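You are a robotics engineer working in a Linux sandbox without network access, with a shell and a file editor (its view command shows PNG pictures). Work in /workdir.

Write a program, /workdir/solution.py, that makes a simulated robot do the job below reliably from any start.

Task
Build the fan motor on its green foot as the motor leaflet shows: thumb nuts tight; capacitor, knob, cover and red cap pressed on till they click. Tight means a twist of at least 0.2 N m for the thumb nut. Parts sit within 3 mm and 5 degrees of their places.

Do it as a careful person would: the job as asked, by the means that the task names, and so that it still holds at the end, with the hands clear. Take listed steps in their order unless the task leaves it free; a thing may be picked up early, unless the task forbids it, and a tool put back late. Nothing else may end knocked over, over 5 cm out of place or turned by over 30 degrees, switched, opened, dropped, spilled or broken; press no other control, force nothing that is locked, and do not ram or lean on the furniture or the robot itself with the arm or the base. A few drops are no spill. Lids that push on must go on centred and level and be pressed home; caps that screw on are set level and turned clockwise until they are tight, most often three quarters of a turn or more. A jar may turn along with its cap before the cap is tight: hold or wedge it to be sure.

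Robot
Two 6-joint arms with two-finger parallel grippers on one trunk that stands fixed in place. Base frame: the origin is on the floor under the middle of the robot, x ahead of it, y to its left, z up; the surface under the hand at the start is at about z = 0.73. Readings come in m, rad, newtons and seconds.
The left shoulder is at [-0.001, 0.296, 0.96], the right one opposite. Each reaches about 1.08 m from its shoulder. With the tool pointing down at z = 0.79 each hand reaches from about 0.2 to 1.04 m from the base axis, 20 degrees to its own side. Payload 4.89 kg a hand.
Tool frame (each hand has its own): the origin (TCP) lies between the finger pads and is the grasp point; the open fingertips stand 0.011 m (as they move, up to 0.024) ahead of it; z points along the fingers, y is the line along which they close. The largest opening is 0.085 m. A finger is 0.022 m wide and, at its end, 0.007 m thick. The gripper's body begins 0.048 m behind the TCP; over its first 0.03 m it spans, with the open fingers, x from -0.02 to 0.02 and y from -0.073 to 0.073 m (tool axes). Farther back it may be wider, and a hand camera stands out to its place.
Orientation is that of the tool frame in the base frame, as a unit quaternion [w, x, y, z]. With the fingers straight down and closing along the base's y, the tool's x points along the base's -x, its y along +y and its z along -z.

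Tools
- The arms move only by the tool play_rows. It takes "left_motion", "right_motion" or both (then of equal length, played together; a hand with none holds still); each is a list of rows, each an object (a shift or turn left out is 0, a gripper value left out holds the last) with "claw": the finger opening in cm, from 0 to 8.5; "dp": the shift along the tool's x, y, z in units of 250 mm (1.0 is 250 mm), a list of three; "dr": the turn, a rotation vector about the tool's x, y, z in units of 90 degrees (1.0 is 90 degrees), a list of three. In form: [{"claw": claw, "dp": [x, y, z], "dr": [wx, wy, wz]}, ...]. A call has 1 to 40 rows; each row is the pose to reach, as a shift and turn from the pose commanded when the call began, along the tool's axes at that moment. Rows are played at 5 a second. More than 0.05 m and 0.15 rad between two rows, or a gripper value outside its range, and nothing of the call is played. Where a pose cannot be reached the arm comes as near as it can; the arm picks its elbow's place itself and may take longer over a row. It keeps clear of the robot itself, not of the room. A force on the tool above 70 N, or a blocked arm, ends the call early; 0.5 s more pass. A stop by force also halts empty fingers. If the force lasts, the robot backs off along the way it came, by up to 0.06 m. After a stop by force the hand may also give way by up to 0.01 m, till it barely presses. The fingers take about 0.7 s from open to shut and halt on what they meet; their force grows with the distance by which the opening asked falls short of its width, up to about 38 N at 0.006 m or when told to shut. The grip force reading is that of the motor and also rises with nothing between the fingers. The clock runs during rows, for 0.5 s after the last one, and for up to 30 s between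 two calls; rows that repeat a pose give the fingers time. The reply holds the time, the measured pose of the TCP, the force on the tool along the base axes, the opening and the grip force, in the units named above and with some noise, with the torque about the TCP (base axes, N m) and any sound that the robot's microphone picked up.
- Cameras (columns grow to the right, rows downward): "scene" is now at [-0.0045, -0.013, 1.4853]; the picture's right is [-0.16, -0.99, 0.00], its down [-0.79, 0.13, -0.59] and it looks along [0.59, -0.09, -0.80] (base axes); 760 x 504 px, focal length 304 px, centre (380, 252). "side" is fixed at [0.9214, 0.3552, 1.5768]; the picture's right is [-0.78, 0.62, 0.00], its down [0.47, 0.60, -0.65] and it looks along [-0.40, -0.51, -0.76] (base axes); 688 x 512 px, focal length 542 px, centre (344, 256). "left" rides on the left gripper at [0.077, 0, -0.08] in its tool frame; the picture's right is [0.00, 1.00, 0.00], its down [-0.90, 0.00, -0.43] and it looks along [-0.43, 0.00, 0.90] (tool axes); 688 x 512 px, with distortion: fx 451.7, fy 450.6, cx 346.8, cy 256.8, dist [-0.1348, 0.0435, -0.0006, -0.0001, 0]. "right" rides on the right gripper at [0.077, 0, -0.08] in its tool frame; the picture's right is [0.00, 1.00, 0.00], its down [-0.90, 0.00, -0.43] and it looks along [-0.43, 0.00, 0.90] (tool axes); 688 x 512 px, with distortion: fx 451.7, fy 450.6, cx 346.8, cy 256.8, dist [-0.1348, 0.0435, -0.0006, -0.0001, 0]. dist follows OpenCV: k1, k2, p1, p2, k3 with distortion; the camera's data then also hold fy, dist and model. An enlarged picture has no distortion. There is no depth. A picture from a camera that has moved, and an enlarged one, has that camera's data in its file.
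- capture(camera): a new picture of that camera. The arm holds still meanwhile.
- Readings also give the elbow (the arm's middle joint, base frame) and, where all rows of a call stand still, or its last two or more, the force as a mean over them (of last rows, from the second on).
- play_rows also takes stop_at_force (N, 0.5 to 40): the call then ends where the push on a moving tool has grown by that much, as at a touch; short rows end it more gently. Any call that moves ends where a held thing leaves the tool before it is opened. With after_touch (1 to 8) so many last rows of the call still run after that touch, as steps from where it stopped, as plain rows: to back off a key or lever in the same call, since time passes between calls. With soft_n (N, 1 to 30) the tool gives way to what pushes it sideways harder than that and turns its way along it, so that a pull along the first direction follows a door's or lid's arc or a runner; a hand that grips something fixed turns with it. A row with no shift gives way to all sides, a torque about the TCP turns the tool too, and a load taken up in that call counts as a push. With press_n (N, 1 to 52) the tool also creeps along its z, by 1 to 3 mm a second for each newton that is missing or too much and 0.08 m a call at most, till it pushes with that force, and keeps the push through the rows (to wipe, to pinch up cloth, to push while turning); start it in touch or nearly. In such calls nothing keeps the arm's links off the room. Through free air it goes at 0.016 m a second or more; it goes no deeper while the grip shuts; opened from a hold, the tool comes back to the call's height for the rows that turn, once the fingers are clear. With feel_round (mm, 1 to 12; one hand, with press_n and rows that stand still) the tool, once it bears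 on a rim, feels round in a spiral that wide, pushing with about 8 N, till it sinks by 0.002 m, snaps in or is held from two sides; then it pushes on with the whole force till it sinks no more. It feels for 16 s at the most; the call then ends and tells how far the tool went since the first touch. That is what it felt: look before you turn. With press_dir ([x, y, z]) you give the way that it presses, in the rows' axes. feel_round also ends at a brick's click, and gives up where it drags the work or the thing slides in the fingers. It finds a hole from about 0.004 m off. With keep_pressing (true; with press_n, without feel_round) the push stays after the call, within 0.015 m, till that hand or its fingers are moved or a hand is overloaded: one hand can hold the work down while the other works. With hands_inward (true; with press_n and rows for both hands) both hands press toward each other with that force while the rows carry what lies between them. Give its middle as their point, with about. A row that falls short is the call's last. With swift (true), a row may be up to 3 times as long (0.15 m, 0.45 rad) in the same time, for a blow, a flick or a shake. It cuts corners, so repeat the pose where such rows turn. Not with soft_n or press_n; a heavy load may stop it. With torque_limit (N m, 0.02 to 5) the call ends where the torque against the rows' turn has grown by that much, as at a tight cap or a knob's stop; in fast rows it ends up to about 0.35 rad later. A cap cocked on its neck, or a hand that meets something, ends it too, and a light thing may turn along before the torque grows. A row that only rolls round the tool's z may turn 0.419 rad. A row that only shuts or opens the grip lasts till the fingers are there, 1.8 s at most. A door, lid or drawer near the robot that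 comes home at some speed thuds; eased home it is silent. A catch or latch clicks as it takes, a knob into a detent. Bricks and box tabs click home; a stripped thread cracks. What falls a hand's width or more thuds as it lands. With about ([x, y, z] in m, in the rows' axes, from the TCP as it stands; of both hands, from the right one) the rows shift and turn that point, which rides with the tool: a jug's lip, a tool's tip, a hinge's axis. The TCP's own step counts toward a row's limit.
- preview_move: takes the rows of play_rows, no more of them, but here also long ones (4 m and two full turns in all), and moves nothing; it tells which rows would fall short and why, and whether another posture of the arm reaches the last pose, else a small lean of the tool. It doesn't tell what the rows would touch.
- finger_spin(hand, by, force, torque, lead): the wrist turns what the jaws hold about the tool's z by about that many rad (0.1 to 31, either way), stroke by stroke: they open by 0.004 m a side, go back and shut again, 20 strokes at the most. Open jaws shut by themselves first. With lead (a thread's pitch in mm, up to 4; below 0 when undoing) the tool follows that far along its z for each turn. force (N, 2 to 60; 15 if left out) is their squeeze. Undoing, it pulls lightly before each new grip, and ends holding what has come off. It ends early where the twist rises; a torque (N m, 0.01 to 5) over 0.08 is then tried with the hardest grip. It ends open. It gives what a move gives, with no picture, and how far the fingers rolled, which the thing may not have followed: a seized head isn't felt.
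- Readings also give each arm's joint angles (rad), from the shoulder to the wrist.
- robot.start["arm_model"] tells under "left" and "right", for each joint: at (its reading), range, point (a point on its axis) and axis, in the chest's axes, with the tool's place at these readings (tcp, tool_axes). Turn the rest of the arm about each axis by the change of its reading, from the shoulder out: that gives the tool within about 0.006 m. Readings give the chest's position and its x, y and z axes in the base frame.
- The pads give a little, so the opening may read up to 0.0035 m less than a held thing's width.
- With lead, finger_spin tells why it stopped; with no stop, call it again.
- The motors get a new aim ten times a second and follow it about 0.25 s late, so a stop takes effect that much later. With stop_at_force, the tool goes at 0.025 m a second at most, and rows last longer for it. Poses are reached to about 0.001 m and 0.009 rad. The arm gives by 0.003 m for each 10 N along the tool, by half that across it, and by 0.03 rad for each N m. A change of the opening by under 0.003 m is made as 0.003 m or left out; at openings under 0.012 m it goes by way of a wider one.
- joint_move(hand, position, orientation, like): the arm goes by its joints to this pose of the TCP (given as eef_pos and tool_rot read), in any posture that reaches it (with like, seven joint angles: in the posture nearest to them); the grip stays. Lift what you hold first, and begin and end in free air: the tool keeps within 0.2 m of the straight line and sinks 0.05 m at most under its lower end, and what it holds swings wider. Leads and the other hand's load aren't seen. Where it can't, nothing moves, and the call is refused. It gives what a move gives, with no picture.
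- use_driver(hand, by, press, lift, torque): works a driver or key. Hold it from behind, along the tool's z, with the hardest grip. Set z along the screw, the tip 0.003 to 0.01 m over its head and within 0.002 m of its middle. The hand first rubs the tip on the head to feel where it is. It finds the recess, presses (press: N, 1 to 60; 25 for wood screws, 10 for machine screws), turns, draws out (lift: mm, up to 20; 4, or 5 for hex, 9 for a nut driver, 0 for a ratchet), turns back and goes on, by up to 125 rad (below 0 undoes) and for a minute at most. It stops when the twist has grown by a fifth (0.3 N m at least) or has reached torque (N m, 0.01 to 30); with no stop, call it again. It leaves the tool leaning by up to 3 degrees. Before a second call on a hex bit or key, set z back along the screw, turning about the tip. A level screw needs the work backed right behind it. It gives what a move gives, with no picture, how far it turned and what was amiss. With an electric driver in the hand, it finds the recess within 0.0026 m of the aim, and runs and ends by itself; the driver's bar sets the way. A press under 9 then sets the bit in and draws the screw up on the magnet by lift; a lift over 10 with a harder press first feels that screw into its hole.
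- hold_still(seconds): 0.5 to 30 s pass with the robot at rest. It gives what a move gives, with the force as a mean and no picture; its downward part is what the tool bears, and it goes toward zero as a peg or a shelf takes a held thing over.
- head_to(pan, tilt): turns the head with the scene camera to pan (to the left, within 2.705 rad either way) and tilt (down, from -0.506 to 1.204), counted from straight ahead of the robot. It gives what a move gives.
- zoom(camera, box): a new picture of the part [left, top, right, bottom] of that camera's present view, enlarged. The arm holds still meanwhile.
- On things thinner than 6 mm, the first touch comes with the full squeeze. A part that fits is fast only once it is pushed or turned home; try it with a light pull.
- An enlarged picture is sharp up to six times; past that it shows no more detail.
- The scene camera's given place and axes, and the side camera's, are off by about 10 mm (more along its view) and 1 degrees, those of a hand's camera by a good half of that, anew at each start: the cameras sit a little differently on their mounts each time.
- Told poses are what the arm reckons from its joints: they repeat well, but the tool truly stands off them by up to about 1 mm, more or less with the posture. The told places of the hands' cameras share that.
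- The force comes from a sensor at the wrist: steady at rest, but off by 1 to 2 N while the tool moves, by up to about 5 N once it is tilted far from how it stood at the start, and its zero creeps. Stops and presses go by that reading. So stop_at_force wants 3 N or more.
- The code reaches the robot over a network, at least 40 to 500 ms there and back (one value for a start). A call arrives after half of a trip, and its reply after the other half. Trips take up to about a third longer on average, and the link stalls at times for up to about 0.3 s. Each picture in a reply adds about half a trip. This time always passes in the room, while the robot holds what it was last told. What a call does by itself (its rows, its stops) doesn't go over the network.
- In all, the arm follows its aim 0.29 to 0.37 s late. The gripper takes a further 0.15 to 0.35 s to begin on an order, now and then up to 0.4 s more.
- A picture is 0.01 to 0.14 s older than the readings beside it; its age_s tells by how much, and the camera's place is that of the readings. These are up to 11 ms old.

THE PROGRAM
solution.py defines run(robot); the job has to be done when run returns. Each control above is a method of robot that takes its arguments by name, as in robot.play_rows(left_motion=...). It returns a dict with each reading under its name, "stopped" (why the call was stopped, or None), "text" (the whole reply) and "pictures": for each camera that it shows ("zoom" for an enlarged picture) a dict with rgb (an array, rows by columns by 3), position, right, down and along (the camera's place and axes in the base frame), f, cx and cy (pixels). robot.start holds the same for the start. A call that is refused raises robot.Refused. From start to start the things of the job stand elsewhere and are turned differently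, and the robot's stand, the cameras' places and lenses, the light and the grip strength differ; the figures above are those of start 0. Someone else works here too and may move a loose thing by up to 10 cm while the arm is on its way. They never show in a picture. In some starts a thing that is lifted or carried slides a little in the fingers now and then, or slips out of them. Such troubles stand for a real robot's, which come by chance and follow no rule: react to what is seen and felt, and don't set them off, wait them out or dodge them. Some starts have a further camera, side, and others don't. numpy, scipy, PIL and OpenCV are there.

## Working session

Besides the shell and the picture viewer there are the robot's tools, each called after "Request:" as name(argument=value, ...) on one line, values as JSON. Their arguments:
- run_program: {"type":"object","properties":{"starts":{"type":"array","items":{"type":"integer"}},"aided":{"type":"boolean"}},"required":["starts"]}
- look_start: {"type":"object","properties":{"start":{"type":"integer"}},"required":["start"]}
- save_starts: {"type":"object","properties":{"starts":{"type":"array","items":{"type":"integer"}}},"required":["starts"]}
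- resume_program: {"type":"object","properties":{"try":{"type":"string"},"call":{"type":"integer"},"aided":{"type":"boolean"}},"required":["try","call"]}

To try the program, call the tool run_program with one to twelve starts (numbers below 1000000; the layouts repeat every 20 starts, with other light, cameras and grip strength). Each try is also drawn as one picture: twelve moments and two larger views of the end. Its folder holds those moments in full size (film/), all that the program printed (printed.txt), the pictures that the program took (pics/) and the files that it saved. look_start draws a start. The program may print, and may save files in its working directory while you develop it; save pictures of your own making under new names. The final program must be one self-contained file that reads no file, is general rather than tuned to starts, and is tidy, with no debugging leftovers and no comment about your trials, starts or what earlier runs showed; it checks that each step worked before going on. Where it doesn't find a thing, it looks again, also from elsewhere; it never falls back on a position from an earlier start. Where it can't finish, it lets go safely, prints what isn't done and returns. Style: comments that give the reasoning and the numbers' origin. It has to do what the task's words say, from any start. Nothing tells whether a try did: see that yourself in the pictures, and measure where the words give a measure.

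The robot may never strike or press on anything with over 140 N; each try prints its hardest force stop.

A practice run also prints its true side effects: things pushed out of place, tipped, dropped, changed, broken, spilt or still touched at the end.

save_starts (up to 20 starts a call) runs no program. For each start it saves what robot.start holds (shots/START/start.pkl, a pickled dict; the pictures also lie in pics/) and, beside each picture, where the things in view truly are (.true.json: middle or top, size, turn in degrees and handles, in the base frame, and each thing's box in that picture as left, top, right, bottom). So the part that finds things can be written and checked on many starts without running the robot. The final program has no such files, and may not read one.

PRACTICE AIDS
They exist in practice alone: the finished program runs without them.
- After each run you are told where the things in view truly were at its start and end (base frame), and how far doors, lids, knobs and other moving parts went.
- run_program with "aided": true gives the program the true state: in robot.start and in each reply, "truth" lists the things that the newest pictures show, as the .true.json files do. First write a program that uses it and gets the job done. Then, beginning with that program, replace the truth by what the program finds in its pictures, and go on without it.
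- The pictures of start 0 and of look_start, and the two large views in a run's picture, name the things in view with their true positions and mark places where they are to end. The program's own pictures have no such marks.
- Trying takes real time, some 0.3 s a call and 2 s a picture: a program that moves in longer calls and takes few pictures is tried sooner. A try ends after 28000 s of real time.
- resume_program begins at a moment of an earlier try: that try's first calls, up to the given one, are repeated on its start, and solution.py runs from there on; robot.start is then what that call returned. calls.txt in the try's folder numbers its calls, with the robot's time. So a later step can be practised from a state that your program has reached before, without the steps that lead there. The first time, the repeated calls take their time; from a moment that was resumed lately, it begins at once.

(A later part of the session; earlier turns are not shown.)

```bash
cd /workdir; cat src/30_parts.py
```

```text
# ---------------------------------------------------------------------------------------------
# The kit, as measured in close pictures. Each part's frame has its origin under the part's axis
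# and z up as it is built in. The foot's origin is under the motor's axis, with -y toward the knob.
# ---------------------------------------------------------------------------------------------

TABLE = 730.
DIAGONALS = [heading(PI / 4 + k * PI / 2)[:2] for k in range(4)]
STUDS = [46.85 * d for d in DIAGONALS]
RING, SPINDLE, FRAME = (28, -74.2), (28.1, -122.4), (-26.25, -98.3)
PLATE, STUD_TOP = 16., 113.4


def foot_shape():
    shape = Shape(2.).box(109.8, 199.6, .5, PLATE, (0, -44.55), rounding=4.)
    for at in STUDS:
        shape.tube(6.97, PLATE, 25, at=at, bottom=0).tube(2.75, 25, 96.4, at=at, top=None, bottom=None)
        shape.tube(2.95, 96.4, STUD_TOP, at=at, top=1.2, bottom=0, trust=2.)
    shape.tube(16.5, PLATE, 27.8, 12.75, RING, bottom=0, mouth=.8)
    shape.tube(9, PLATE, 21, at=SPINDLE, bottom=0).tube(2.9, 21, 33.7, at=SPINDLE, top=1., bottom=0)
    for side in (-1, 1):
        shape.box(2.9, 37.2, PLATE, 21.8, FRAME + vec(side * 11.1, 0), along=(1,))
        shape.box(25.1, 2.9, PLATE, 21.8, FRAME + vec(0, side * 20.05))
    return shape


def shield_shape(height, spokes):
    """The ring, ears and spokes that both end shields have."""
    shape = Shape().tube(42, 0, height, 38.6)
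    for k, d in enumerate(DIAGONALS):
        shape.tube(7.2, 0, height, 3.55, STUDS[k])
        shape.box(19, 10, *spokes, 29.5 * d, PI / 4 + k * PI / 2, along=(0,))
    return shape


def stator_shape():
    shape = Shape().tube(40.6, 11.5, 29.6, 22.8)
    shape.tube(36.7, 27, 41.3, 25.3, top=3.5, mouth=3.5, bottom=None, trust=.5)
    shape.tube(36.7, 0, 14, 25.3, top=None, mouth=3.5, bottom=3.5, trust=.5)
    for at in STUDS:
        shape.tube(7.1, 11.5, 29.6, 3.65, at)
    return shape


def rotor_shape():
    # The bright shaft's sides are faint, and any straight edge looks like them.
    shape = Shape().tube(5.9, 50.6, 118, top=None, bottom=None, trust=.4).tube(5.9, 118, 125, top=1.5, bottom=None)
    shape.tube(21.76, 28, 44.8).tube(20, 44.8, 48.3, 13, bottom=None).tube(20, 24.5, 28, 13, top=None, mouth=None)
    shape.tube(8.6, 44.8, 50.6, bottom=None).tube(8.6, 19.3, 28, top=None, trust=.3)
    return shape.tube(5.9, 0, 19.3, top=None, bottom=1.)


def bearing_shape():
    shape = Shape(1.).tube(15.94, 0, 10, 6.47)
    for r in (13.06, 9.34):
        shape.circle(r, 10).circle(r, 0, up=-1)
    return shape


def terminal_shape():
    shape = Shape(1.).box(36.2, 18.1, 0, 15.5, rounding=.6)
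    for at in itertools.product((-12, 0, 12), (-4.5, 4.5)):
        shape.circle(2.67, 15.8, at)
    return shape


def cover_shape():
    shape = Shape(1.).solid(Pose((0, 0, 10.6)), (24.7, 15.7, 10.2))
    for a, b in itertools.product((-1, 1), repeat=2):
        shape.line(vec(22.45 * a, 13.4 * b, 0), vec(22.45 * a, 13.4 * b, 20), a * X, b * Y, 2.9)
        z, r = (20.1, 1.1) if b > 0 else (.2, .2)
        shape.line(vec(-23, a * (16.3 - r), z), vec(23, a * (16.3 - r), z), a * Y, b * Z, r)
        shape.line(vec(a * (25.35 - r), -14, z), vec(a * (25.35 - r), 14, z), a * X, b * Z, r)
    return shape


def fan_shape():
    shape = Shape().tube(13, 0, 20, 6.1, trust=2.)
    # Half of a twisted blade's outline: out from the axis, across, and up from its middle.
    half = vec((12, 5, 5.3), (40, 18.7, 5.8), (50.8, 18.8, 4.6), (59.7, 9.3, 2))
    corners = np.vstack([half * [1, -1, -1], [60.4, 0, 0], half[::-1]])
    for k in range(5):
        blade = upright((0, 0, 10.3), k * 2 * PI / 5)
        for a, b in zip(blade(corners), blade(corners[1:])):
            shape.line(a, b, Z, Z, trust=.5).line(a, b, -Z, -Z, trust=.5)
        for out, length, width, pitch in ((17, 4, 7, .65), (27, 6, 10, .42), (44, 11, 14, .27)):
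            shape.solid(blade @ Pose((out, 0, 0), rot(X * pitch)), (length, width, .3))
    return shape


class Kind:
    """A kind of part and how it can be held.

    colour: its mean shades (see shades) less those of the table's wood.
    width, band: the width that the fingers shut on, and between which heights it has it.
    tips: heights on the part for the fingertips, the best first.
    period: the turn about its axis after which it is the same again, 0 if it is round.
    sides: the directions, counted from its y, along which the fingers may shut.
    room: the gap between each open finger and the part.
    plain: it is the same upside down.
    shows: the share of its edges that pictures show (see support); dark and rounded parts show fewer.
    """

    def __init__(self, name, shape, colour, width, band, tips, period=0., sides=turns(24), room=5., plain=False,
                 shows=.68):
        self.name, self.shape, self.colour = name, shape, vec(*colour)
        self.width, self.band, self.tips = width, band, tips
        self.period, self.sides, self.plain, self.shows = period, sides, plain, shows
        self.wide = min(width + 2 * room, 85)
        self.skin = shape.skin()
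        self.height = self.skin[:, 2].max()
        self.girth = abs(self.skin[:, 1]).max()
        self.middle = vec(0, 0, self.height / 2)
        self.radius = float(np.linalg.norm(self.skin - self.middle, axis=1).max())
        self.flip = Pose(2 * self.middle, rot(X * PI))

    def bottom(self, pose):
        return pose(self.skin)[:, 2].min()


FOOT = foot_shape()
FOOT_SKIN = FOOT.skin()
# The shields are as wide as the open hand, so they are taken by their hubs.
BLACK = Kind('black end shield', shield_shape(24, (0, 5)).tube(20.45, 5, 10, 16.5, mouth=.8, bottom=None)
             .tube(20.45, 0, 5, 7, top=.2), (-.82, -.04, -.12), 40.9, (0, 10), (3,), PI / 2, turns(4), 1.6, shows=.55)
# The silver shield's boss is held best across eight flats.
SILVER = Kind('silver end shield', shield_shape(32, (29, 32)).tube(20.56, 21, 32, 7, mouth=None)
              .tube(12.9, 32, 42, 6.9, bottom=None), (-.31, -.06, -.15), 25.8, (32, 42), (33.5,), PI / 2,
              turns(8) + PI / 8)
STATOR = Kind('stator', stator_shape(), (-.51, .08, .02), 81.2, (11.5, 29.6), (15, 20), PI / 2, turns(4), 1.9, True,
              shows=.49)
ROTOR = Kind('rotor', rotor_shape(), (-.32, -.05, -.13), 11.8, (58, 125), (68, 80, 92), room=7., shows=.63)
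BEARING = Kind('bearing', bearing_shape(), (-.13, .03, -.08), 31.9, (0, 10), (2.5, 5.5), plain=True, shows=.74)
SLEEVE = Kind('sleeve', Shape(1.).tube(9.8, 0, 10.5, 6.55), (-.34, .07, .28), 19.6, (0, 10.5), (3, 5.5), plain=True)
NUT = Kind('thumb nut', Shape(1.).tube(12.26, 4.2, 14, 3.52).tube(7, 0, 4.2, 3.52, top=None, trust=.3),
           (-.34, .07, .32), 24.5, (4.2, 14), (6,), shows=.65)
KNOB = Kind('knob', Shape(1.).tube(12.2, 0, 13.1, top=.2).tube(11.8, 11, 15, top=1.8, bottom=None),
            (-.58, -.04, -.12), 24.4, (0, 13), (3, 6))
CAPACITOR = Kind('capacitor', Shape(1.).tube(12.55, 0, 52.2, top=2., bottom=2.).circle(12.55, 24.2, out=1, up=0)
                 .circle(12.55, 40, out=1, up=0), (.09, -.11, -.24), 25.1, (18, 50), (26, 33), shows=.78)
TERMINAL = Kind('terminal block', terminal_shape(), (.25, -.06, -.11), 18.1, (0, 15.5), (8,), PI, turns(2), shows=.72)
COVER = Kind('cover', cover_shape(), (-.22, .07, .46), 32.6, (0, 20), (8, 13), PI, turns(2), shows=.78)
COLLAR = Kind('collar', Shape(1.).tube(15.1, 0, 7.6, 6.37), (.31, -.08, -.19), 30.2, (0, 7.6), (2,), plain=True,
              shows=.74)
FAN = Kind('fan', fan_shape(), (-.07, -.38, -.54), 26, (15.6, 20), (16,), 2 * PI / 5, plain=True)
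CAP = Kind('red cap', Shape(1.).tube(11.05, 0, 12, top=2.4), (-.24, .39, .13), 22.1, (0, 9.6), (2.5,))


class Step:
    """One part to build in.

    seat: its place in the foot's frame. entry: how far above that it first meets its mate, which
    is the foot or a part built in before.
    """

    def __init__(self, kind, z, entry, mate=None, at=(0, 0), yaw=0., finish=None):
        self.kind, self.seat, self.entry = kind, upright((*at, z), yaw), entry - z
        self.mate, self.finish, self.thing = mate, finish, None


SHAFT_TOP = 147.
# The leaflet's order. Each height is the sum of the parts underneath. The nuts go on crosswise.
STEPS = [
    Step(BLACK, 25.6, STUD_TOP),
    Step(BEARING, 31.2, 35.6, BLACK),
    Step(STATOR, 38.1, STUD_TOP - 11.5),
    Step(ROTOR, 22., 51., STATOR),
    Step(SLEEVE, 74., SHAFT_TOP, ROTOR),
    Step(BEARING, 84.3, SHAFT_TOP, ROTOR),
    Step(SILVER, 67.8, SHAFT_TOP - 21, ROTOR),
    *(Step(NUT, 100., STUD_TOP, at=STUDS[k], finish='screw') for k in (0, 2, 1, 3)),
    Step(KNOB, 21., 33.7, at=SPINDLE, finish='click'),
    Step(CAPACITOR, PLATE, 27.8, at=RING, finish='click'),
    Step(TERMINAL, PLATE, 21.8, at=FRAME, yaw=PI / 2),
    Step(COVER, PLATE, 32., TERMINAL, FRAME, PI / 2, 'click'),
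    Step(COLLAR, 110., SHAFT_TOP, ROTOR),
    Step(FAN, 118., SHAFT_TOP, ROTOR, yaw=-PI / 2),
    Step(CAP, 138., SHAFT_TOP, ROTOR, finish='click'),
]
```

```bash
cd /workdir; cat src/40_vision.py src/50_arm.py
```

```text
# ---------------------------------------------------------------------------------------------
# Pictures, and fitting shapes to them
# ---------------------------------------------------------------------------------------------

class View:
    """An undistorted picture, its camera's frame (right, down, along) and what stands in the way."""

    def __init__(self, rgb, camera, f, centre, blockers=(), arm=None):
        self.rgb, self.camera, self.f, self.centre = rgb, camera, f, np.array(centre, float)
        self.blockers, self.arm = list(blockers), arm
        self.size = vec(rgb.shape[1], rgb.shape[0])
        self._slopes, self._clear = {}, {}

    def crop(self, at, radius):
        """The part of the view round a ball, or None if the ball's middle is out of view."""
        pixel, depth = self.project(at)
        if depth < 30 or not self.inside(pixel):
            return None
        half = 1.3 * radius * self.f / depth + 8
        (left, top), (right, bottom) = np.maximum(pixel - half, 0).astype(int), (pixel + half).astype(int)
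        part = View(self.rgb[top:bottom, left:right], self.camera, self.f, self.centre - (left, top),
                    self.blockers, self.arm)
        part.clear = self.clear
        return part

    def project(self, points):
        """Pixels and depths of points."""
        local = self.camera.inv()(points)
        depth = np.maximum(local[..., 2], 1)
        return local[..., :2] / depth[..., None] * self.f + self.centre, depth

    def ray(self, pixel):
        return self.camera.R @ vec(*(np.asarray(pixel) - self.centre) / self.f, 1)

    def locate(self, pixel, z):
        ray = self.ray(pixel)
        return self.camera.p + ray * (z - self.camera.p[2]) / ray[2]

    def inside(self, pixels, margin=3):
        return np.all((pixels > margin) & (pixels < self.size - 1 - margin), -1)

    def free(self):
        """1 where the picture shows the room, 0 where it shows the fingers."""
        mask = np.ones(self.rgb.shape[:2], np.float32)
        corners = vec(*itertools.product((-1, 1), repeat=3))
        for shape, pose in self.blockers:
            for frame, half in shape.boxes:
                pixels = np.clip(self.project(pose(frame(corners * (half + 2))))[0], -9999, 9999)
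                cv2.fillConvexPoly(mask, cv2.convexHull(pixels.astype(np.int32)), 0)
        return mask

    def gradients(self, level):
        """Colour slopes, across and down, of the picture halved level times."""
        image = self.rgb.astype(np.float32)
        for _ in range(level):
            image = cv2.pyrDown(image)
        image = cv2.GaussianBlur(image, (0, 0), .8 if level == 0 else .5)
        return [cv2.Sobel(image, cv2.CV_32F, *d, scale=1 / 8) for d in ((1, 0), (0, 1))]

    def clear(self, level):
        """The slope of an edge that just stands clear of the picture's grain."""
        if level not in self._clear:
            gx, gy = (g[::3, ::3] for g in self.gradients(level))
            self._clear[level] = np.float32(1.5 + 2 * np.median(np.sqrt(np.sum(gx ** 2 + gy ** 2, 2))))
        return self._clear[level]

    def slopes(self, level):
        if level not in self._slopes:
            self._slopes[level] = [g / self.clear(level) for g in self.gradients(level)]
        return self._slopes[level]

    def edges(self, shape, pose, blockers=(), every=1):
        """The visible edge points of a shape: places, pixels, normals in the picture, depths, weights."""
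        eye = pose.inv()(self.camera.p)
        points, tangents, weights = shape.outline(eye, every)
        keep = ~shape.hides(points, eye, .3)
        points, tangents, weights = pose(points[keep]), tangents[keep] @ pose.R.T, weights[keep]
        pixels, depth = self.project(points)
        step = self.project(points + .1 * tangents)[0] - pixels
        # An edge that runs toward the camera shows only part of its length.
        weights = weights * np.minimum(np.linalg.norm(step, axis=1) * depth / self.f / .1, 1)
        keep = self.inside(pixels) & (depth > 20)
        for other, where in [*self.blockers, *blockers]:
            if where is not pose:
                back = where.inv()
                keep[keep] = ~other.hides(back(points[keep]), back(self.camera.p), -.2)
        normals = unit(step[:, ::-1] * [1, -1])
        return points[keep], pixels[keep], normals[keep], depth[keep], weights[keep]

    def response(self, level, pixels, normals):
        """At pixels (n, k, 2): the colour slope across edges, and how much it looks like such an edge."""
        at = (pixels / 2 ** level).astype(np.float32)
        gx, gy = (cv2.remap(g, at, None, cv2.INTER_LINEAR) for g in self.slopes(level))
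        nx, ny = normals.astype(np.float32).T[:, :, None, None]
        across = np.einsum('nkc,nkc->nk', *[gx * nx + gy * ny] * 2)
        total = np.einsum('nkc,nkc->nk', gx, gx) + np.einsum('nkc,nkc->nk', gy, gy) + 1e-6
        return np.sqrt(across), across / (across + 1) * (across / total) ** 4

    def match(self, shape, pose, reach, blockers=(), every=1):
        """Looks up to reach mm to both sides of each edge point for the edge in the picture.

        Gives the points, the directions in space in which they should move, how far, the
        weights of the points and the quality of what was found (0 to 1).
        """
        points, pixels, normals, depth, weights = self.edges(shape, pose, blockers, every)
        if len(points) < 4:
            return None
        span = max(reach * self.f / np.median(depth), 2.)
        level = int(np.clip(math.log2(span / 3.5), 0, 4))
        offsets = np.linspace(-1.15, 1.15, 21) * span
        slope, quality = self.response(level, pixels[:, None] + offsets[:, None] * normals[:, None], normals)
        peak = (slope[:, 1:-1] >= slope[:, :-2]) & (slope[:, 1:-1] > slope[:, 2:])
        merit = peak * (quality * slope ** .4 * np.exp(-1.5 * (offsets / span) ** 2))[:, 1:-1]
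        row, best = np.arange(len(points)), merit.argmax(1) + 1
        left, middle, right = slope[row, best - 1], slope[row, best], slope[row, best + 1]
        between = np.clip((left - right) / 2 / np.minimum(left - 2 * middle + right, -1e-6), -.5, .5)
        miss = (offsets[best] + between * (offsets[1] - offsets[0])) * depth / self.f
        slant = np.sum(normals * (pixels - self.centre), 1) / self.f
        directions = np.column_stack([normals, -slant]) @ self.camera.R.T
        return points, directions, miss, weights, quality[row, best] * peak[row, best - 1]


def stiffness(shift, turn, frame=None):
    """The weight of a belief about a pose, from its spreads along and about the frame's axes."""
    R = np.eye(3) if frame is None else frame
    weight = np.zeros((6, 6))
    for block, spread in ((slice(0, 3), shift), (slice(3, 6), turn)):
        weight[block, block] = R @ np.diag(np.ones(3) / np.square(spread)) @ R.T
    return weight


# Edges stand about 0.15 mm off the model (facets, light on roundings), alike over some 8 mm.
EDGE_WEIGHT = 1 / (8 * .15 ** 2)


def robust_solve(J, miss, weight, reach, prior, pull):
    """Least squares for J @ step = miss that ignores stray edges; prior ties step to pull."""
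    step = np.zeros(J.shape[1])
    for width in (1., .6, .4, .3):
        w = weight / (1 + ((miss - J @ step) / max(width * reach, .15)) ** 2) ** 2
        # A coarse stage knows less than a fine one.
        w = w * EDGE_WEIGHT / max(1., reach) ** 2
        step = np.linalg.solve((J.T * w) @ J + prior, (J.T * w) @ miss + prior @ pull)
    return step


def fit(shape, pose, views, prior, reaches, blockers=(), anchor=None, pivot=(0, 0, 0), every=1):
    """Moves the pose till the shape's edges lie on those of the views.

    prior (see stiffness) ties the shape's point pivot and its axes to the pose anchor.
    """
    anchor = anchor or pose
    for reach in reaches:
        found = [m for m in (v.match(shape, pose, reach, blockers, every) for v in views) if m]
        if not found:
            break
        points, directions, miss, weights, quality = (np.concatenate(c) for c in zip(*found))
        centre = pose(pivot)
        J = np.hstack([directions, np.cross(points - centre, directions)])
        pull = np.concatenate([anchor(pivot) - centre, rotvec(anchor.R @ pose.R.T)])
        step = robust_solve(J, miss, weights * quality, reach, prior, pull)
        pose = pose.turned(step[3:], centre).shifted(step[:3])
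    return pose


def support(shape, pose, views, blockers=(), reach=.6):
    """The share of the shape's visible edges that the views show where the pose puts them."""
    shown, length = 0., 0.
    for view in views:
        found = view.match(shape, pose, reach, blockers)
        if found:
            _, _, miss, weights, quality = found
            tolerance = max(.7 * reach, 1.2 * norm(pose.p - view.camera.p) / view.f)
            shown += np.sum(weights * quality * np.exp(-(miss / tolerance) ** 2))
            length += np.sum(weights)
    # A few mm of edge match anything.
    return shown / (length + 10)


# ---------------------------------------------------------------------------------------------
# The hands and arms
# ---------------------------------------------------------------------------------------------

DOWN = np.diag([-1., 1, -1])
CAMERA = Pose((77, 0, -80), np.column_stack([Y, vec(-.9026, 0, -.4305), vec(-.4305, 0, .9026)]))


def fingertip(opening):
    """How far the tips are ahead of the TCP: the fingers swing on links of 57.15 mm."""
    return math.sqrt(57.15 ** 2 - (opening / 2 - 5.4) ** 2) - 32.45


@functools.lru_cache(None)
def hand_shape(opening, body=True):
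    """The fingers in the tool's frame at an opening in whole mm; with body, also palm, camera and wrist."""
    shape, tip, pad = Shape(), fingertip(opening), opening / 2
    for side in (-1, 1):
        shape.solid(Pose((0, side * (pad + 3.4), tip - 19)), (11, 3.4, 19))
        shape.solid(Pose((0, side * (pad + 10), tip - 24)), (11, 3.4, 18.6))
        # The joints of the linkage: two on the finger, the knuckle, and one on the body.
        inner, outer = vec(0, pad + 7.8, tip - 44.7), vec(0, pad + 25.7, tip - 51.2)
        knuckle = vec(0, 62 - .1 * (85 - opening) * (1 - opening / 42), -92 + .3 * (85 - opening))
        for a, b, wide in ((inner, outer, 14), (outer, knuckle, 14), (inner, vec(0, 12.7, -76.6), 19.5)):
            a, b = a * [1, side, 1], b * [1, side, 1]
            shape.solid(Pose((a + b) / 2, rot(shortest_turn(Z, unit(a - b)))), (wide, 6, norm(a - b) / 2 + 4))
    if not body:
        return shape
    shape.solid(Pose((0, 0, -55)), (20, 22, 7)).solid(Pose((0, 0, -77)), (20, 50, 15))
    shape.solid(Pose((-45, 0, -100)), (12, 18, 20)).solid(Pose((62, 0, -106)), (25, 10, 12))
    shape.solid(CAMERA @ Pose((0, 0, -17)), (22, 17, 16))
    return shape.tube(39, -190, -84, top=None, bottom=None).tube(55, -320, -190, top=None, bottom=None)


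@functools.lru_cache(None)
def hand_skin(opening):
    return hand_shape(opening).skin(20)


def pad_faces():
    """The grey sides of the wide open pads, which the hand's camera always has in view."""
    shape = Shape(1.)
    for side in (-1, 1):
        corners = vec((10.8, 44.2, 7.3), (10.8, 49.3, 7.3), (10.8, 49.3, -26.9), (10.8, 44.2, -26.9)) * [1, side, 1]
        for a, b in zip(corners, np.roll(corners, 1, 0)):
            shape.line(a, b, X, X)
    return shape


PADS = pad_faces()


def told_camera(shot):
    u, _, vt = np.linalg.svd(np.column_stack([shot['right'], shot['down'], shot['along']]))
    return Pose(1000 * np.asarray(shot['position']), u @ vt)


def lean_and_yaw(R):
    """Splits a tool's orientation into a lean from straight down and a turn about the vertical."""
    lean = shortest_turn(Z, -R[:, 2])
    return lean, Pose(R=R @ DOWN).yaw


class Arm:
    """One arm with its gripper and camera.

    aim is the commanded pose and pose the measured one. Both are shifted by bias, which makes
    the two arms agree on where the foot is. mount is the error of the camera's told place.
    load is the part in the fingers, and held its pose in the tool's frame.
    """

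    def __init__(self, robot, side):
        self.robot, self.side, self.sign = robot, side, 1 if side == 'left' else -1
        self.base, self.rest = vec(60, 420 * self.sign, 960), Pose((420, 520 * self.sign, 1150), DOWN)
        self.bias, self.mount, self.wood = np.zeros(3), Pose(), None
        self.load, self.held, self.clicks = None, None, 0
        self.read(robot.start)
        self.aim = self.pose
        shot = robot.start['pictures'][side]
        self.lens, self.focal = self.pose.inv() @ told_camera(shot), shot['f']

    def read(self, reply):
        w, x, y, z = reply[self.side + '_tool_rot']
        self.pose = Pose(1000 * vec(*reply[self.side + '_eef_pos']) + self.bias,
                         Rotation.from_quat([x, y, z, w]).as_matrix())
        self.force = vec(*reply[self.side + '_wrist_force'])
        self.torque = vec(*reply[self.side + '_torque'])
        self.opening = min(1000 * reply[self.side + '_grip_width'], 85)
        self.stopped, self.text = reply.get('stopped'), reply.get('text', '')
        self.clicks += any(line.startswith('heard') and ('snap' in line or 'click' in line)
                           for line in self.text.splitlines())

    def wrist(self, tool):
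        """The middles of the wrist's two joints and the forearm's end, with sizes from the arm's model."""
        last = tool.p - 242 * tool.axis
        out = (last - self.base) * [1, 1, 0]
        # The wrist stands 134 mm beside the upright plane in which the arm bends.
        side = heading(math.atan2(out[1], out[0]) + self.sign * math.asin(134 / max(norm(out), 134)) + PI / 2)
        middle = last - 100 * unit(np.cross(tool.axis, side))
        return np.array([last, middle, middle + 127 * self.sign * side])

    def twist(self, tool):
        """The last joint's angle, which can't pass 3.05 rad either way."""
        last, middle, _ = self.wrist(tool)
        x, y, _ = (last - middle) @ tool.R
        return math.atan2(-y, -x)

    def strain(self, tool):
        """How awkward a pose is for the arm; infinite where it is too far, too near or too twisted."""
        last, _, end = self.wrist(tool)
        stretch, twist = norm(end - self.base), self.twist(tool)
        # Upper arm and forearm are 817 mm together; within 275 mm the hand meets the shoulder.
        if stretch > 808 or norm((last - self.base)[:2]) < 275 or abs(twist) > 2.85:
            return math.inf
        return .05 * twist ** 2 + (max(abs(stretch - 520) - 130, 0) / 200) ** 2

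    def path(self, start, goal, stride=45., swing=.13):
        """Poses along a straight line, turning the way that keeps the last joint in its range."""
        (lean0, yaw0), (lean1, yaw1) = lean_and_yaw(start.R), lean_and_yaw(goal.R)
        turn = self.twist(goal) - self.twist(start)
        turn += wrap(yaw1 - yaw0 - turn)
        n = math.ceil(max(norm(goal.p - start.p) / stride, math.hypot(norm(lean1 - lean0), turn) / swing, 1))
        return [Pose(start.p + t * (goal.p - start.p),
                     rot(lean0 + t * (lean1 - lean0)) @ rot(Z * (yaw0 + t * turn)) @ DOWN)
                for t in np.arange(1, n + 1) / n]

    def route(self, goals, **pace):
        return [pose for a, b in zip([self.aim, *goals], goals) for pose in self.path(a, b, **pace)]

    def rows(self, poses):
        steps = [self.aim.inv() @ pose for pose in poses]
        return [{'dp': (step.p / 250).tolist(), 'dr': (rotvec(step.R) / (PI / 2)).tolist()} for step in steps]

    def reaches(self, goals):
        rows = self.rows(self.route(goals, stride=400., swing=1.))
        return 'fall short' not in self.robot.preview_move(**{self.side + '_motion': rows})['text']

    def play(self, poses, opening=None, **options):
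        """Plays the poses, in as many calls as they need; False if it was stopped or fell short."""
        while poses:
            # A row's turn counts from the call's start, so a call stays under half a turn.
            part = list(itertools.takewhile(lambda pose: norm(rotvec(self.aim.R.T @ pose.R)) < 2.9, poses[:40]))
            poses, rows = poses[len(part):], self.rows(part)
            if opening is not None:
                rows = [{**row, 'claw': float(np.clip(opening, 0, 85)) / 10} for row in rows]
            self.read(self.robot.play_rows(**{self.side + '_motion': rows}, **options))
            if 'out of reach' in self.text or 'now the measured' in self.text:
                self.aim = self.pose
                return False
            if self.stopped:
                # The commanded pose stays on the rows' line, as far along as the tool got.
                way = [self.aim, *(pose for a, b in zip([self.aim, *part], part) for pose in self.path(a, b, .2, .003))]
                self.aim = min(way, key=lambda pose: norm(pose.p - self.pose.p) + 30 * norm(pose.R - self.pose.R))
                return False
            self.aim = part[-1]
        return True

    def move(self, *goals, opening=None, rest=1, stride=45., swing=.13, **options):
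        poses = self.route(goals, stride=stride, swing=swing)
        return self.play(poses + poses[-1:] * rest, opening, **options)

    def toward(self, goal):
        """The aim that makes the measured pose come to goal, if its error stays as it is."""
        return Pose(self.aim.p + goal.p - self.pose.p, goal.R @ self.pose.R.T @ self.aim.R)

    def feel(self, goal, force=6.):
        """Moves slowly to a pose; False if the hand met something on the way."""
        return self.move(self.toward(goal), stop_at_force=force)

    def roll(self, angle, sink=0., rest=0, **options):
        """Turns the hand clockwise, seen from behind, while it sinks along its fingers."""
        n = math.ceil(abs(angle) / .4 + 1e-6)
        poses = [self.aim.spun(t * angle).backed(-t * sink) for t in np.arange(1, n + 1) / n]
        return self.play(poses + poses[-1:] * rest, **options)

    def grip(self, opening):
        self.play([self.aim] * 2, opening)

    def look(self, at=None, radius=None):
        """A picture; enlarged to a ball about a point, if one is given."""
        size = vec(688, 512)
        low, high = 0 * size, size
        if at is not None:
            local = (self.pose @ self.lens @ self.mount).inv()(at)
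            depth = max(local[2], 30)
            slope = local[:2] / depth
            half = np.clip(self.focal * radius / depth / size[1], 1 / 12, .5) * size
            # The box is given in the raw picture, which has barrel distortion.
            middle = np.clip(size / 2 + self.focal * slope * (1 - .12 * min(slope @ slope, 1)), half, size - half)
            low, high = middle - half, middle + half
        shot = self.robot.zoom(camera=self.side, box=[int(v) for v in (*low, *high)])['pictures']['zoom']
        view = View(shot['rgb'], None, shot['f'], (shot['cx'] - .5, shot['cy'] - .5), arm=self)
        view.told, view.opening = told_camera(shot), self.opening
        self.place(view)
        self.pose = view.tool
        return view

    def place(self, view):
        """Sets a view's camera and the fingers in it, by what is now known of the arm's errors."""
        told = view.told.shifted(self.bias)
        view.camera, view.tool = told @ self.mount, told @ self.lens.inv()
        view.blockers = [(hand_shape(round(view.opening), False), view.tool)]
```

```bash
cd /workdir; cat src/55_relief.py src/60_bench.py
```

```text
# ---------------------------------------------------------------------------------------------
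# Maps of the table, made from many pictures
# ---------------------------------------------------------------------------------------------

class Grid:
    """Square cells over a part of the table; maps on it are indexed [y, x]."""

    def __init__(self, low, high, cell):
        self.low, self.cell = np.array(low[:2], float), cell
        self.size = tuple(int(n) for n in np.ceil((np.array(high[:2]) - self.low) / cell) + 1)

    def places(self, x, y, z):
        return np.column_stack([self.low + self.cell * np.column_stack([x, y]), z + 0. * np.ravel(x)])

    def homography(self, view, z):
        """From cells on the level z to the view's pixels."""
        lens = np.array([[view.f, 0, view.centre[0]], [0, view.f, view.centre[1]], [0, 0, 1]])
        return lens @ view.camera.R.T @ np.column_stack([X * self.cell, Y * self.cell, vec(*self.low, z) - view.camera.p])

    def warp(self, image, homography):
        return cv2.warpPerspective(image, homography, self.size, flags=cv2.INTER_LINEAR | cv2.WARP_INVERSE_MAP)


def find_foot(views):
    """The place of the green plate's middle and its turn, which may be off by half a turn; or None."""
    grid = Grid((150, -500), (1000, 500), 4.)
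    green, seen = 0., 1e-3
    for view in views:
        r, g, b = cv2.split(cv2.GaussianBlur(view.rgb.astype(np.float32), (0, 0), 1.))
        # The table's wood is redder than green under any light; the fan is bluer.
        homography, free = grid.homography(view, TABLE + PLATE), view.free()
        green = green + grid.warp(free * ((g > 1.08 * r + 2) & (g > b)), homography)
        seen = seen + grid.warp(free, homography)
    best = 0.45, None
    offsets = np.stack(np.meshgrid(*[np.arange(-36, 37) * grid.cell] * 2), -1)
    for yaw in turns(72)[:36] - PI / 2:
        beyond = np.max(abs(offsets @ rot(Z * yaw)[:2, :2]) - [55, 100], -1)
        plate, rim = beyond < 0, (beyond > 4) & (beyond < 24)
        # A green wall is as green outside the plate's outline as inside it.
        score = cv2.filter2D(green / seen, -1, plate / plate.sum() - 1.5 * rim / rim.sum())
        y, x = np.unravel_index(score.argmax(), score.shape)
        if score[y, x] > best[0]:
            best = score[y, x], upright(grid.places(x, y, TABLE)[0], yaw)
    return best[1]


def shades(rgb):
    """Brightness and two hues on a log scale, on which an edge is as strong in shadow as in light."""
    return np.log(rgb.astype(np.float32) + 12) @ np.float32([[.33, .7, .35], [.34, -.7, .35], [.33, 0, -.7]])


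def colours_at(view, points):
    pixels = view.project(points)[0]
    u, v = np.round(pixels[view.inside(pixels)]).astype(int).T
    return shades(view.rgb[v, u])


def colour_of(kind, pose, views):
    """A part's shades less the wood's, from the darker half of the views: glare only ever brightens."""
    skin, colours = kind.skin[::1 + len(kind.skin) // 200], []
    for view in views:
        seen = colours_at(view, pose(skin[~kind.shape.hides(skin, pose.inv()(view.camera.p), .3)]))
        if len(seen) > 10:
            colours.append(seen.mean(0) - view.arm.wood)
    return np.mean(sorted(colours, key=lambda c: c[0])[:(len(colours) + 1) // 2], 0) if colours else vec(9, 9, 9)


def colour_match(kind, pose, views):
    """Near 1 where the colour is the part's, near 0 where it isn't. Glare may take half of a hue away."""
    grey = vec(0, -.06, -.14)
    seen, due = colour_of(kind, pose, views) - grey, kind.colour - grey
    due[1:] *= np.clip(seen[1:] @ due[1:] / (due[1:] @ due[1:] + 1e-6), .5, 1.1)
    off = (seen - due) / (vec(.4, .06, .09) + vec(0, .2, .2) * abs(due))
    return 1 / (1 + (off @ off) ** 2 / 6)


def merit_of(kind, pose, views, blockers, reach=1.):
    """About 1 where the views show the part at this pose, under 0.5 where they don't."""
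    return support(kind.shape, pose, views, blockers, reach) / kind.shows * colour_match(kind, pose, views)


def standing(kind, shift, rise, turn, tilt=.005):
    """The belief that a part stands level, and is round or turned by about that much."""
    return stiffness((shift, shift, rise), (tilt, tilt, turn if kind.period else 1e-4))


def settle(kind, pose, views, blockers, reaches=(4, 3, 2, 1.5, 1, 1, .7)):
    """(merit, pose) of the best fit near a pose. A tilt must fit clearly better than none to be believed."""
    starts = [(pose, stiffness(4., .25), .9)]
    if pose.tilt > .5 and not kind.plain:
        starts.append((pose @ kind.flip, stiffness(4., .25), .9))
    if pose.tilt < .5:
        starts.append((pose.turned(shortest_turn(pose.axis, Z), pose(kind.middle)), standing(kind, 5., 1.5, .2), 1.))
    found = []
    for start, prior, odds in starts:
        fitted = fit(kind.shape, start, views, prior, reaches, blockers, pivot=kind.middle, every=2)
        merit = merit_of(kind, fitted, views, blockers)
        found.append((odds * merit, (merit, fitted)))
    return max(found, key=first)[1]


def attitudes(kind, odd, step):
    """Rotations for a search, step mm apart at the part's rim: those that it mostly has, or all the others."""
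    def fine(angle, apart):
        return np.linspace(0, angle, max(1, round(angle * kind.radius / apart)), endpoint=False)

    if not odd:
        lying = [rot(Z * a) @ rot(Y * PI / 2) for a in fine(2 * PI, step)] if kind in (CAPACITOR, ROTOR) else []
        return [rot(Z * a) for a in fine(kind.period, step)] + lying
    step *= 1.4 if kind.radius < 35 else 1.8 if kind is ROTOR else 4.
    tilts = np.append(fine(PI / 2, step)[1:], PI / 2)
    tilts = tilts if kind.plain else np.concatenate([tilts, PI - tilts[:-1]])
    return [rot(Z * a) @ rot(Y * PI) for a in fine(kind.period, step) if not kind.plain] + [
        rot(Z * a) @ rot(Y * tilt) @ rot(Z * spin) for tilt in tilts for spin in fine(kind.period, 1.5 * step)
        for a in fine(2 * PI, step / math.sin(tilt) ** .5)]


class Survey:
    """What a set of views shows over a part of the table, level by level.

    An edge that lies on a level falls on the same cells of it in all views. agreement tells how
    alike the views' colour slopes are in each cell; lines, on the lower levels, how much each
    cell looks like an edge that faces each of four directions, 22.5 degrees apart.
    """

    LOW_LEVELS = 38

    def __init__(self, views, low, high, top=0., step=2.):
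        self.views, self.step, self.grid = views, step, Grid(low, high, step)
        self.levels = TABLE + np.concatenate([np.arange(-3, self.LOW_LEVELS - 3) * step, np.arange(70, top, 3.5)])
        shape = self.grid.size[::-1]
        self.agreement = np.zeros((len(self.levels), *shape), np.uint8)
        self.lines = np.zeros((self.LOW_LEVELS, 4, *shape), np.int8)
        sources = []
        for view in views:
            pixel = view.f * self.step / (view.camera.p[2] - TABLE)
            image = shades(cv2.GaussianBlur(view.rgb, (0, 0), .4 * pixel)) * 64 + (-150, 128, 128)
            sources.append((view, np.uint8(np.clip(image, 0, 255)),
                            cv2.erode(view.free().astype(np.uint8), np.ones((9, 9)), borderValue=0)))
        for k, z in enumerate(self.levels):
            slopes, (own, count, cos, sin) = np.zeros((6, *shape), np.float32), np.zeros((4, *shape), np.float32)
            for view, image, free in sources:
                homography = self.grid.homography(view, z)
                seen = self.grid.warp(free, homography)
                x, y, w, h = cv2.boundingRect(seen)
                if min(w, h) < 3 or z > view.camera.p[2] - 60:
                    continue
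                box = np.s_[..., y:y + h, x:x + w]
                flat = cv2.warpPerspective(image, homography @ [[1, 0, x], [0, 1, y], [0, 0, 1]], (w, h), None,
                                           cv2.INTER_LINEAR | cv2.WARP_INVERSE_MAP, cv2.BORDER_REPLICATE)
                g = np.array([cv2.Sobel(c, cv2.CV_32F, *d) for d in ((1, 0), (0, 1)) for c in cv2.split(flat)])
                # A step of 7 % in brightness counts half; the wood's grain is fainter.
                g *= seen[box] / np.sqrt(np.einsum('cyx,cyx->yx', g, g) + np.float32(18 ** 2))
                xx, yy = np.einsum('cyx,cyx->yx', g[:3], g[:3]), np.einsum('cyx,cyx->yx', g[3:], g[3:])
                slopes[box] += g
                own[box] += xx + yy
                count[box] += seen[box]
                if k < self.LOW_LEVELS:
                    cos[box] += xx - yy
                    sin[box] += 2 * np.einsum('cyx,cyx->yx', g[:3], g[3:])
            pairs = (np.einsum('cyx,cyx->yx', slopes, slopes) - own) / (count * (count - 1) + 3)
            self.agreement[k] = np.clip(255 * cv2.GaussianBlur(pairs, (0, 0), 1.), 0, 255)
            if k < self.LOW_LEVELS:
                self.lines[k] = [100 * (cos * math.cos(a) + sin * math.sin(a)) / (count + .7) for a in turns(8)[:4]]

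    def relief(self):
        """Points on the edges of all that stands on the table."""
        found = []
        for view in self.views:
            image = shades(cv2.GaussianBlur(view.rgb, (0, 0), 1.))
            gx, gy = (np.int16(cv2.Sobel(image, cv2.CV_32F, *d) * 125) for d in ((1, 0), (0, 1)))
            v, u = np.nonzero(cv2.Canny(gx, gy, 12, 25, L2gradient=True) * view.free())
            rays = np.column_stack([(np.column_stack([u, v]) - view.centre) / view.f, 1 + 0 * u])[::2] @ view.camera.R.T
            rays = rays[rays[:, 2] < -.3]
            rays = rays / rays[:, 2:]
            scores = np.zeros((len(self.levels), len(rays)), np.float32)
            for k, z in enumerate(self.levels):
                cells = (view.camera.p + rays * (z - view.camera.p[2]))[:, :2] - self.grid.low
                scores[k] = cv2.remap(self.agreement[k], np.float32(cells[None] / self.step), None, cv2.INTER_LINEAR)[0]
            # Each edge pixel takes the level on which the views agree best, if no other comes near.
            z, best = self.levels[scores.argmax(0)], scores.max(0)
            rival = np.where(abs(self.levels[:, None] - z) > 14, scores, 0).max(0)
            keep = (best > 65) & (rival < .8 * best)
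            found.append(view.camera.p + rays[keep] * (z[keep] - view.camera.p[2])[:, None])
        # A point counts where three views have one.
        votes = 0
        points = np.vstack(found)
        for own in found:
            votes = votes + (cKDTree(own).query(points, distance_upper_bound=4.)[0] < 4)
        return points[(votes >= 3) & (points[:, 2] > TABLE + 5)]

    def places_like(self, kind, rotations, rests):
        """Poses of these rotations, resting on these heights, whose edges the maps show; the best first."""
        margin = math.ceil(kind.radius / self.step) + 1
        height, width = np.array(self.lines.shape[2:]) - 2 * margin
        best, which, poses = np.zeros((height, width), np.int16), np.zeros((height, width), np.int16), []
        for R in rotations:
            pose = Pose(R=R).shifted(-R @ kind.middle)
            pose = pose.shifted(-Z * kind.bottom(pose))
            eye = pose.inv()(Z * 1e4)
            points, tangents, weights = kind.shape.outline(eye)
            weights = weights * ~kind.shape.hides(points, eye, .3)
            points, tangents = pose(points), tangents @ R.T
            weights = weights * np.hypot(*tangents.T[:2])
            length = np.cumsum(weights * (points[:, 2] < 34 * self.step))
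            if length[-1] < .7 * weights.sum():
                continue
            chosen = np.searchsorted(length, (np.arange(64) + .5) / 64 * length[-1])
            cells = np.round(points[chosen] / self.step).astype(int) + (margin, margin, 3)
            facing = np.round(np.arctan2(tangents[chosen, 0], -tangents[chosen, 1]) * 8 / PI).astype(int) % 8
            for rest in rests:
                score = np.zeros((height, width), np.int16)
                for (x, y, level), k in zip(cells, facing):
                    layer = self.lines[min(level + round(rest / self.step), self.LOW_LEVELS - 1), k % 4]
                    (np.add if k < 4 else np.subtract)(score, layer[y:y + height, x:x + width], out=score)
                which[score > best] = len(poses)
                best = np.maximum(best, score)
                poses.append(pose.shifted(Z * rest))
        y, x = np.nonzero((best == cv2.dilate(best, np.ones((9, 9)))) & (best > 0))
        order = np.argsort(-best[y, x])[:400]
        return [poses[which[v, u]].shifted(self.grid.places(u + margin, v + margin, TABLE)[0])
                for u, v in zip(x[order], y[order])]

    def views_of(self, at, radius):
        """The nearest views of a ball, cut down to it."""
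        crops = (view.crop(at, radius) for view in sorted(self.views, key=lambda view: norm(view.camera.p - at)))
        return list(itertools.islice(filter(None, crops), 6))

    def candidates(self, kind, odd, bench, count):
        """(merit, pose) of the likeliest places of a kind where the bench has nothing yet; the best first."""
        found = []
        # The board is 10 mm high, the foot's plate 16 and the block 30.
        rests = (0, 5, 10, 16, 30) if odd else (0, 10)
        for pose in self.places_like(kind, attitudes(kind, odd, 2.5 * self.step), rests):
            middle = pose(kind.middle)
            if len(found) >= count or bench.taken(kind, pose):
                continue
            views = self.views_of(middle, kind.radius + 8)
            if colour_match(kind, pose, views) < .15:
                continue
            found.append(settle(kind, pose, views, bench.blockers(middle)))
        return sorted(found, key=first, reverse=True)
# ---------------------------------------------------------------------------------------------
# What is where on the bench
# ---------------------------------------------------------------------------------------------

def spread_evenly(points, spacing):
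    """One point of each cube of that size."""
    return points[np.unique(np.floor(points / spacing).astype(int) @ [1, 10 ** 4, 10 ** 8], return_index=True)[1]]


def at_rest(kind, pose):
    """A measured pose, made exactly level, flat or on the table where it is so within its error."""
    if kind.plain and pose.axis[2] < 0:
        pose = pose @ kind.flip
    for axis in (Z, -Z, unit(pose.axis * [1, 1, 0] + 1e-9)):
        if angle_between(pose.axis, axis) < .05:
            pose = pose.turned(shortest_turn(pose.axis, axis), pose(kind.middle))
    if not kind.period and abs(pose.axis[2]) < .999:
        # A round part that leans is given a level y, along which the fingers can shut.
        pose = pose.spun(math.atan2(pose.R[2, 1], pose.R[2, 0]))
    height = kind.bottom(pose) - TABLE
    return pose.shifted(-Z * height * (height < 2.5))


class Thing:
    def __init__(self, kind, pose):
        self.kind, self.pose, self.built = kind, pose, False
        # Whether close pictures have shown how it lies, and where the hand has failed on it.
        self.examined, self.failures = False, []

    @property
    def middle(self):
        return self.pose(self.kind.middle)


class Bench:
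    """The foot, the parts, and points on whatever else stands on the table."""

    def __init__(self):
        self.foot, self.things, self.clutter = None, [], np.zeros((0, 3))
        # Where parts have been seen, and where parts have been set down.
        self.sites, self.used = [], []

    def blockers(self, near, without=None, reach=110.):
        """The shapes that may hide something at a point."""
        return [(FOOT, self.foot)] * (without is not FOOT and norm(self.foot.p - near) < 160 + reach) + [
            (thing.kind.shape, thing.pose) for thing in self.things
            if thing is not without and norm(thing.middle - near) < thing.kind.radius + reach]

    def taken(self, kind, pose):
        """Whether a part there would be inside the foot or another part."""
        core = pose(kind.middle + .6 * (kind.skin[::1 + len(kind.skin) // 60] - kind.middle))
        return any(shape.distances(where.inv()(core)).min() < -.5
                   for shape, where in self.blockers(pose(kind.middle), reach=kind.radius))

    def add(self, kind, pose):
        """Enters a part, and takes the points that it accounts for out of the clutter."""
        thing = Thing(kind, pose)
        self.things.append(thing)
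        self.sites.append(thing.middle)
        self.forget(pose(kind.skin))
        return thing

    def forget(self, skin):
        """Takes the clutter away from over and round a thing: its edges lend their height to the table beside it."""
        middle = skin.mean(0)
        footprint = np.vstack([middle + (skin - middle) * share for share in (1, .6, .25)])
        near = cKDTree(footprint[:, :2]).query(self.clutter[:, :2], distance_upper_bound=9.)[0] < 9
        self.clutter = self.clutter[~near | (self.clutter[:, 2] > skin[:, 2].max() + 30)]

    def map_clutter(self, survey):
        """Replaces the clutter within a survey by what it shows there besides the known things."""
        low, high = survey.grid.low + 10, survey.grid.low + survey.step * vec(*survey.grid.size) - 10
        outside = np.any((self.clutter[:, :2] < low) | (self.clutter[:, :2] > high), 1)
        self.clutter = spread_evenly(np.vstack([self.clutter[outside], survey.relief()]), 2.5)
        for skin in self.skins():
            self.forget(skin)
        self.drop_specks()

    def drop_specks(self):
        """Patches of under 30 points are chance matches; the smallest part gives more."""
        pairs = cKDTree(self.clutter).query_pairs(5., output_type='ndarray')
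        links = coo_matrix((np.ones(len(pairs)), pairs.T), (len(self.clutter),) * 2)
        patch = connected_components(links, directed=False)[1]
        self.clutter = self.clutter[np.bincount(patch)[patch] >= 30]

    def identify(self, survey, wanted):
        """Enters those of the wanted parts that a survey shows beyond doubt, and gives the others."""
        wanted = list(wanted)
        # A small part's outline can be found within a large part, so the large ones come first.
        for large in (True, False):
            kinds = [kind for kind in dict.fromkeys(wanted) if (kind.radius > 35) == large]
            found = [(merit, kind, pose) for kind in kinds for merit, pose in survey.candidates(kind, False, self, 12)]
            for merit, kind, pose in sorted(found, key=first, reverse=True):
                if kind in wanted and merit > .75 and not self.taken(kind, pose):
                    self.add(kind, at_rest(kind, pose))
                    self.things[-1].merit = merit  # DEV
                    wanted.remove(kind)
        self.drop_specks()
        return wanted

    def skins(self, without=None):
        foot = [self.foot(FOOT_SKIN)] if self.foot else []
        return foot + [thing.pose(thing.kind.skin) for thing in self.things if thing is not without]

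    def cloud(self, without=None):
        return np.vstack([self.clutter, *self.skins(without)])

    def surroundings(self, near, floor, without):
        """Points above a floor that a hand at a point could touch: on known things, and clutter."""
        cloud = np.vstack(self.skins(without))
        away = np.linalg.norm(cloud - near, axis=1)
        return (np.vstack([spread_evenly(cloud[away < 70], 2.), spread_evenly(cloud[away >= 70], 6.)]),
                self.clutter[self.clutter[:, 2] > floor])

    def skyline(self):
        """A function that tells how far points must be raised to pass over all that is within 20 mm of them."""
        def cells(points):
            return tuple(np.clip((points[:, :2] + [500, 1000]) / 5, 0, 399).astype(int).T)

        cloud, heights = self.cloud(), np.full((400, 400), TABLE, np.float32)
        np.maximum.at(heights, cells(cloud), cloud[:, 2])
        heights = cv2.dilate(heights, cv2.getStructuringElement(cv2.MORPH_ELLIPSE, (9, 9)))
        return lambda points: float(np.max(heights[cells(points)] - points[:, 2]))

    def free_spots(self, kind, without, count=5):
        """Empty places near the foot, among those where parts have stood: the table is known to be there."""
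        spots = np.mgrid[300:850:10., -600:450:10.].reshape(2, -1).T
        spots = spots[Delaunay(np.array(self.sites)[:, :2]).find_simplex(spots) >= 0]
        taken = np.vstack([self.cloud(without), *self.used])
        gap = cKDTree(spread_evenly(taken * [1, 1, 0], 4.)[:, :2]).query(spots)[0]
        score = np.minimum(gap, kind.radius + 50) - .08 * np.linalg.norm(spots - self.foot.p[:2], axis=1)
        found = []
        for _ in range(count):
            found.append(vec(*spots[score.argmax()], TABLE))
            score[np.linalg.norm(spots - found[-1][:2], axis=1) < 70] = -np.inf
        return found

    def move_foot(self, foot):
        for thing in self.things:
            if thing.built:
                thing.pose = foot @ self.foot.inv() @ thing.pose
        self.foot = foot


def calibrate(views, foot, mount, reaches):
    """Fits the foot's place and the error of a hand camera's mount to views from several sides.

    Each view may also shift a little by itself, as the arm stands off its told pose. The pads
    don't share in that, so they tie the camera to the real fingers.
    """
    start, shifts = foot, np.zeros((len(views), 3))
    # The foot stands level on the table; a mount is off by about 6 mm and 0.6 degrees.
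    prior = np.diag(1 / np.square([30, 30, .5, 1e-4, 1e-4, .3] + [6] * 3 + [.012] * 3 + [.4] * shifts.size))
    for reach in reaches:
        rows, misses, weights = [], [], []
        for i, view in enumerate(views):
            targets = [(FOOT, foot, shifts[i])] + [(PADS, view.tool, 0)] * (reach <= 2 and view.opening > 84)
            for shape, pose, shift in targets[::-1]:
                camera = view.camera = (view.told @ mount).shifted(shift)
                found = view.match(shape, pose, reach, every=1 + (reach > 2))
                if found:
                    points, directions, miss, weight, quality = found
                    J = np.zeros((len(points), len(prior)))
                    J[:, 6:12] = np.hstack([-directions @ camera.R, np.cross(camera.p - points, directions) @ camera.R])
                    if shape is FOOT:
                        J[:, :6] = np.hstack([directions, np.cross(points - foot.p, directions)])
                        J[:, 12 + 3 * i:15 + 3 * i] = -directions
                    rows.append(J)
                    misses.append(miss)
                    weights.append(weight * quality)
        pull = np.concatenate([vec(*start.p[:2], TABLE) - foot.p, rotvec(start.R @ foot.R.T),
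                               -mount.p, -rotvec(mount.R), -shifts.ravel()])
        step = robust_solve(np.vstack(rows), np.concatenate(misses), np.concatenate(weights), reach, prior, pull)
        foot = foot.turned(step[3:6], foot.p).shifted(step[:3])
        mount = mount @ Pose(step[6:9], rot(step[9:12]))
        shifts += step[12:].reshape(-1, 3)
    return foot, mount
```

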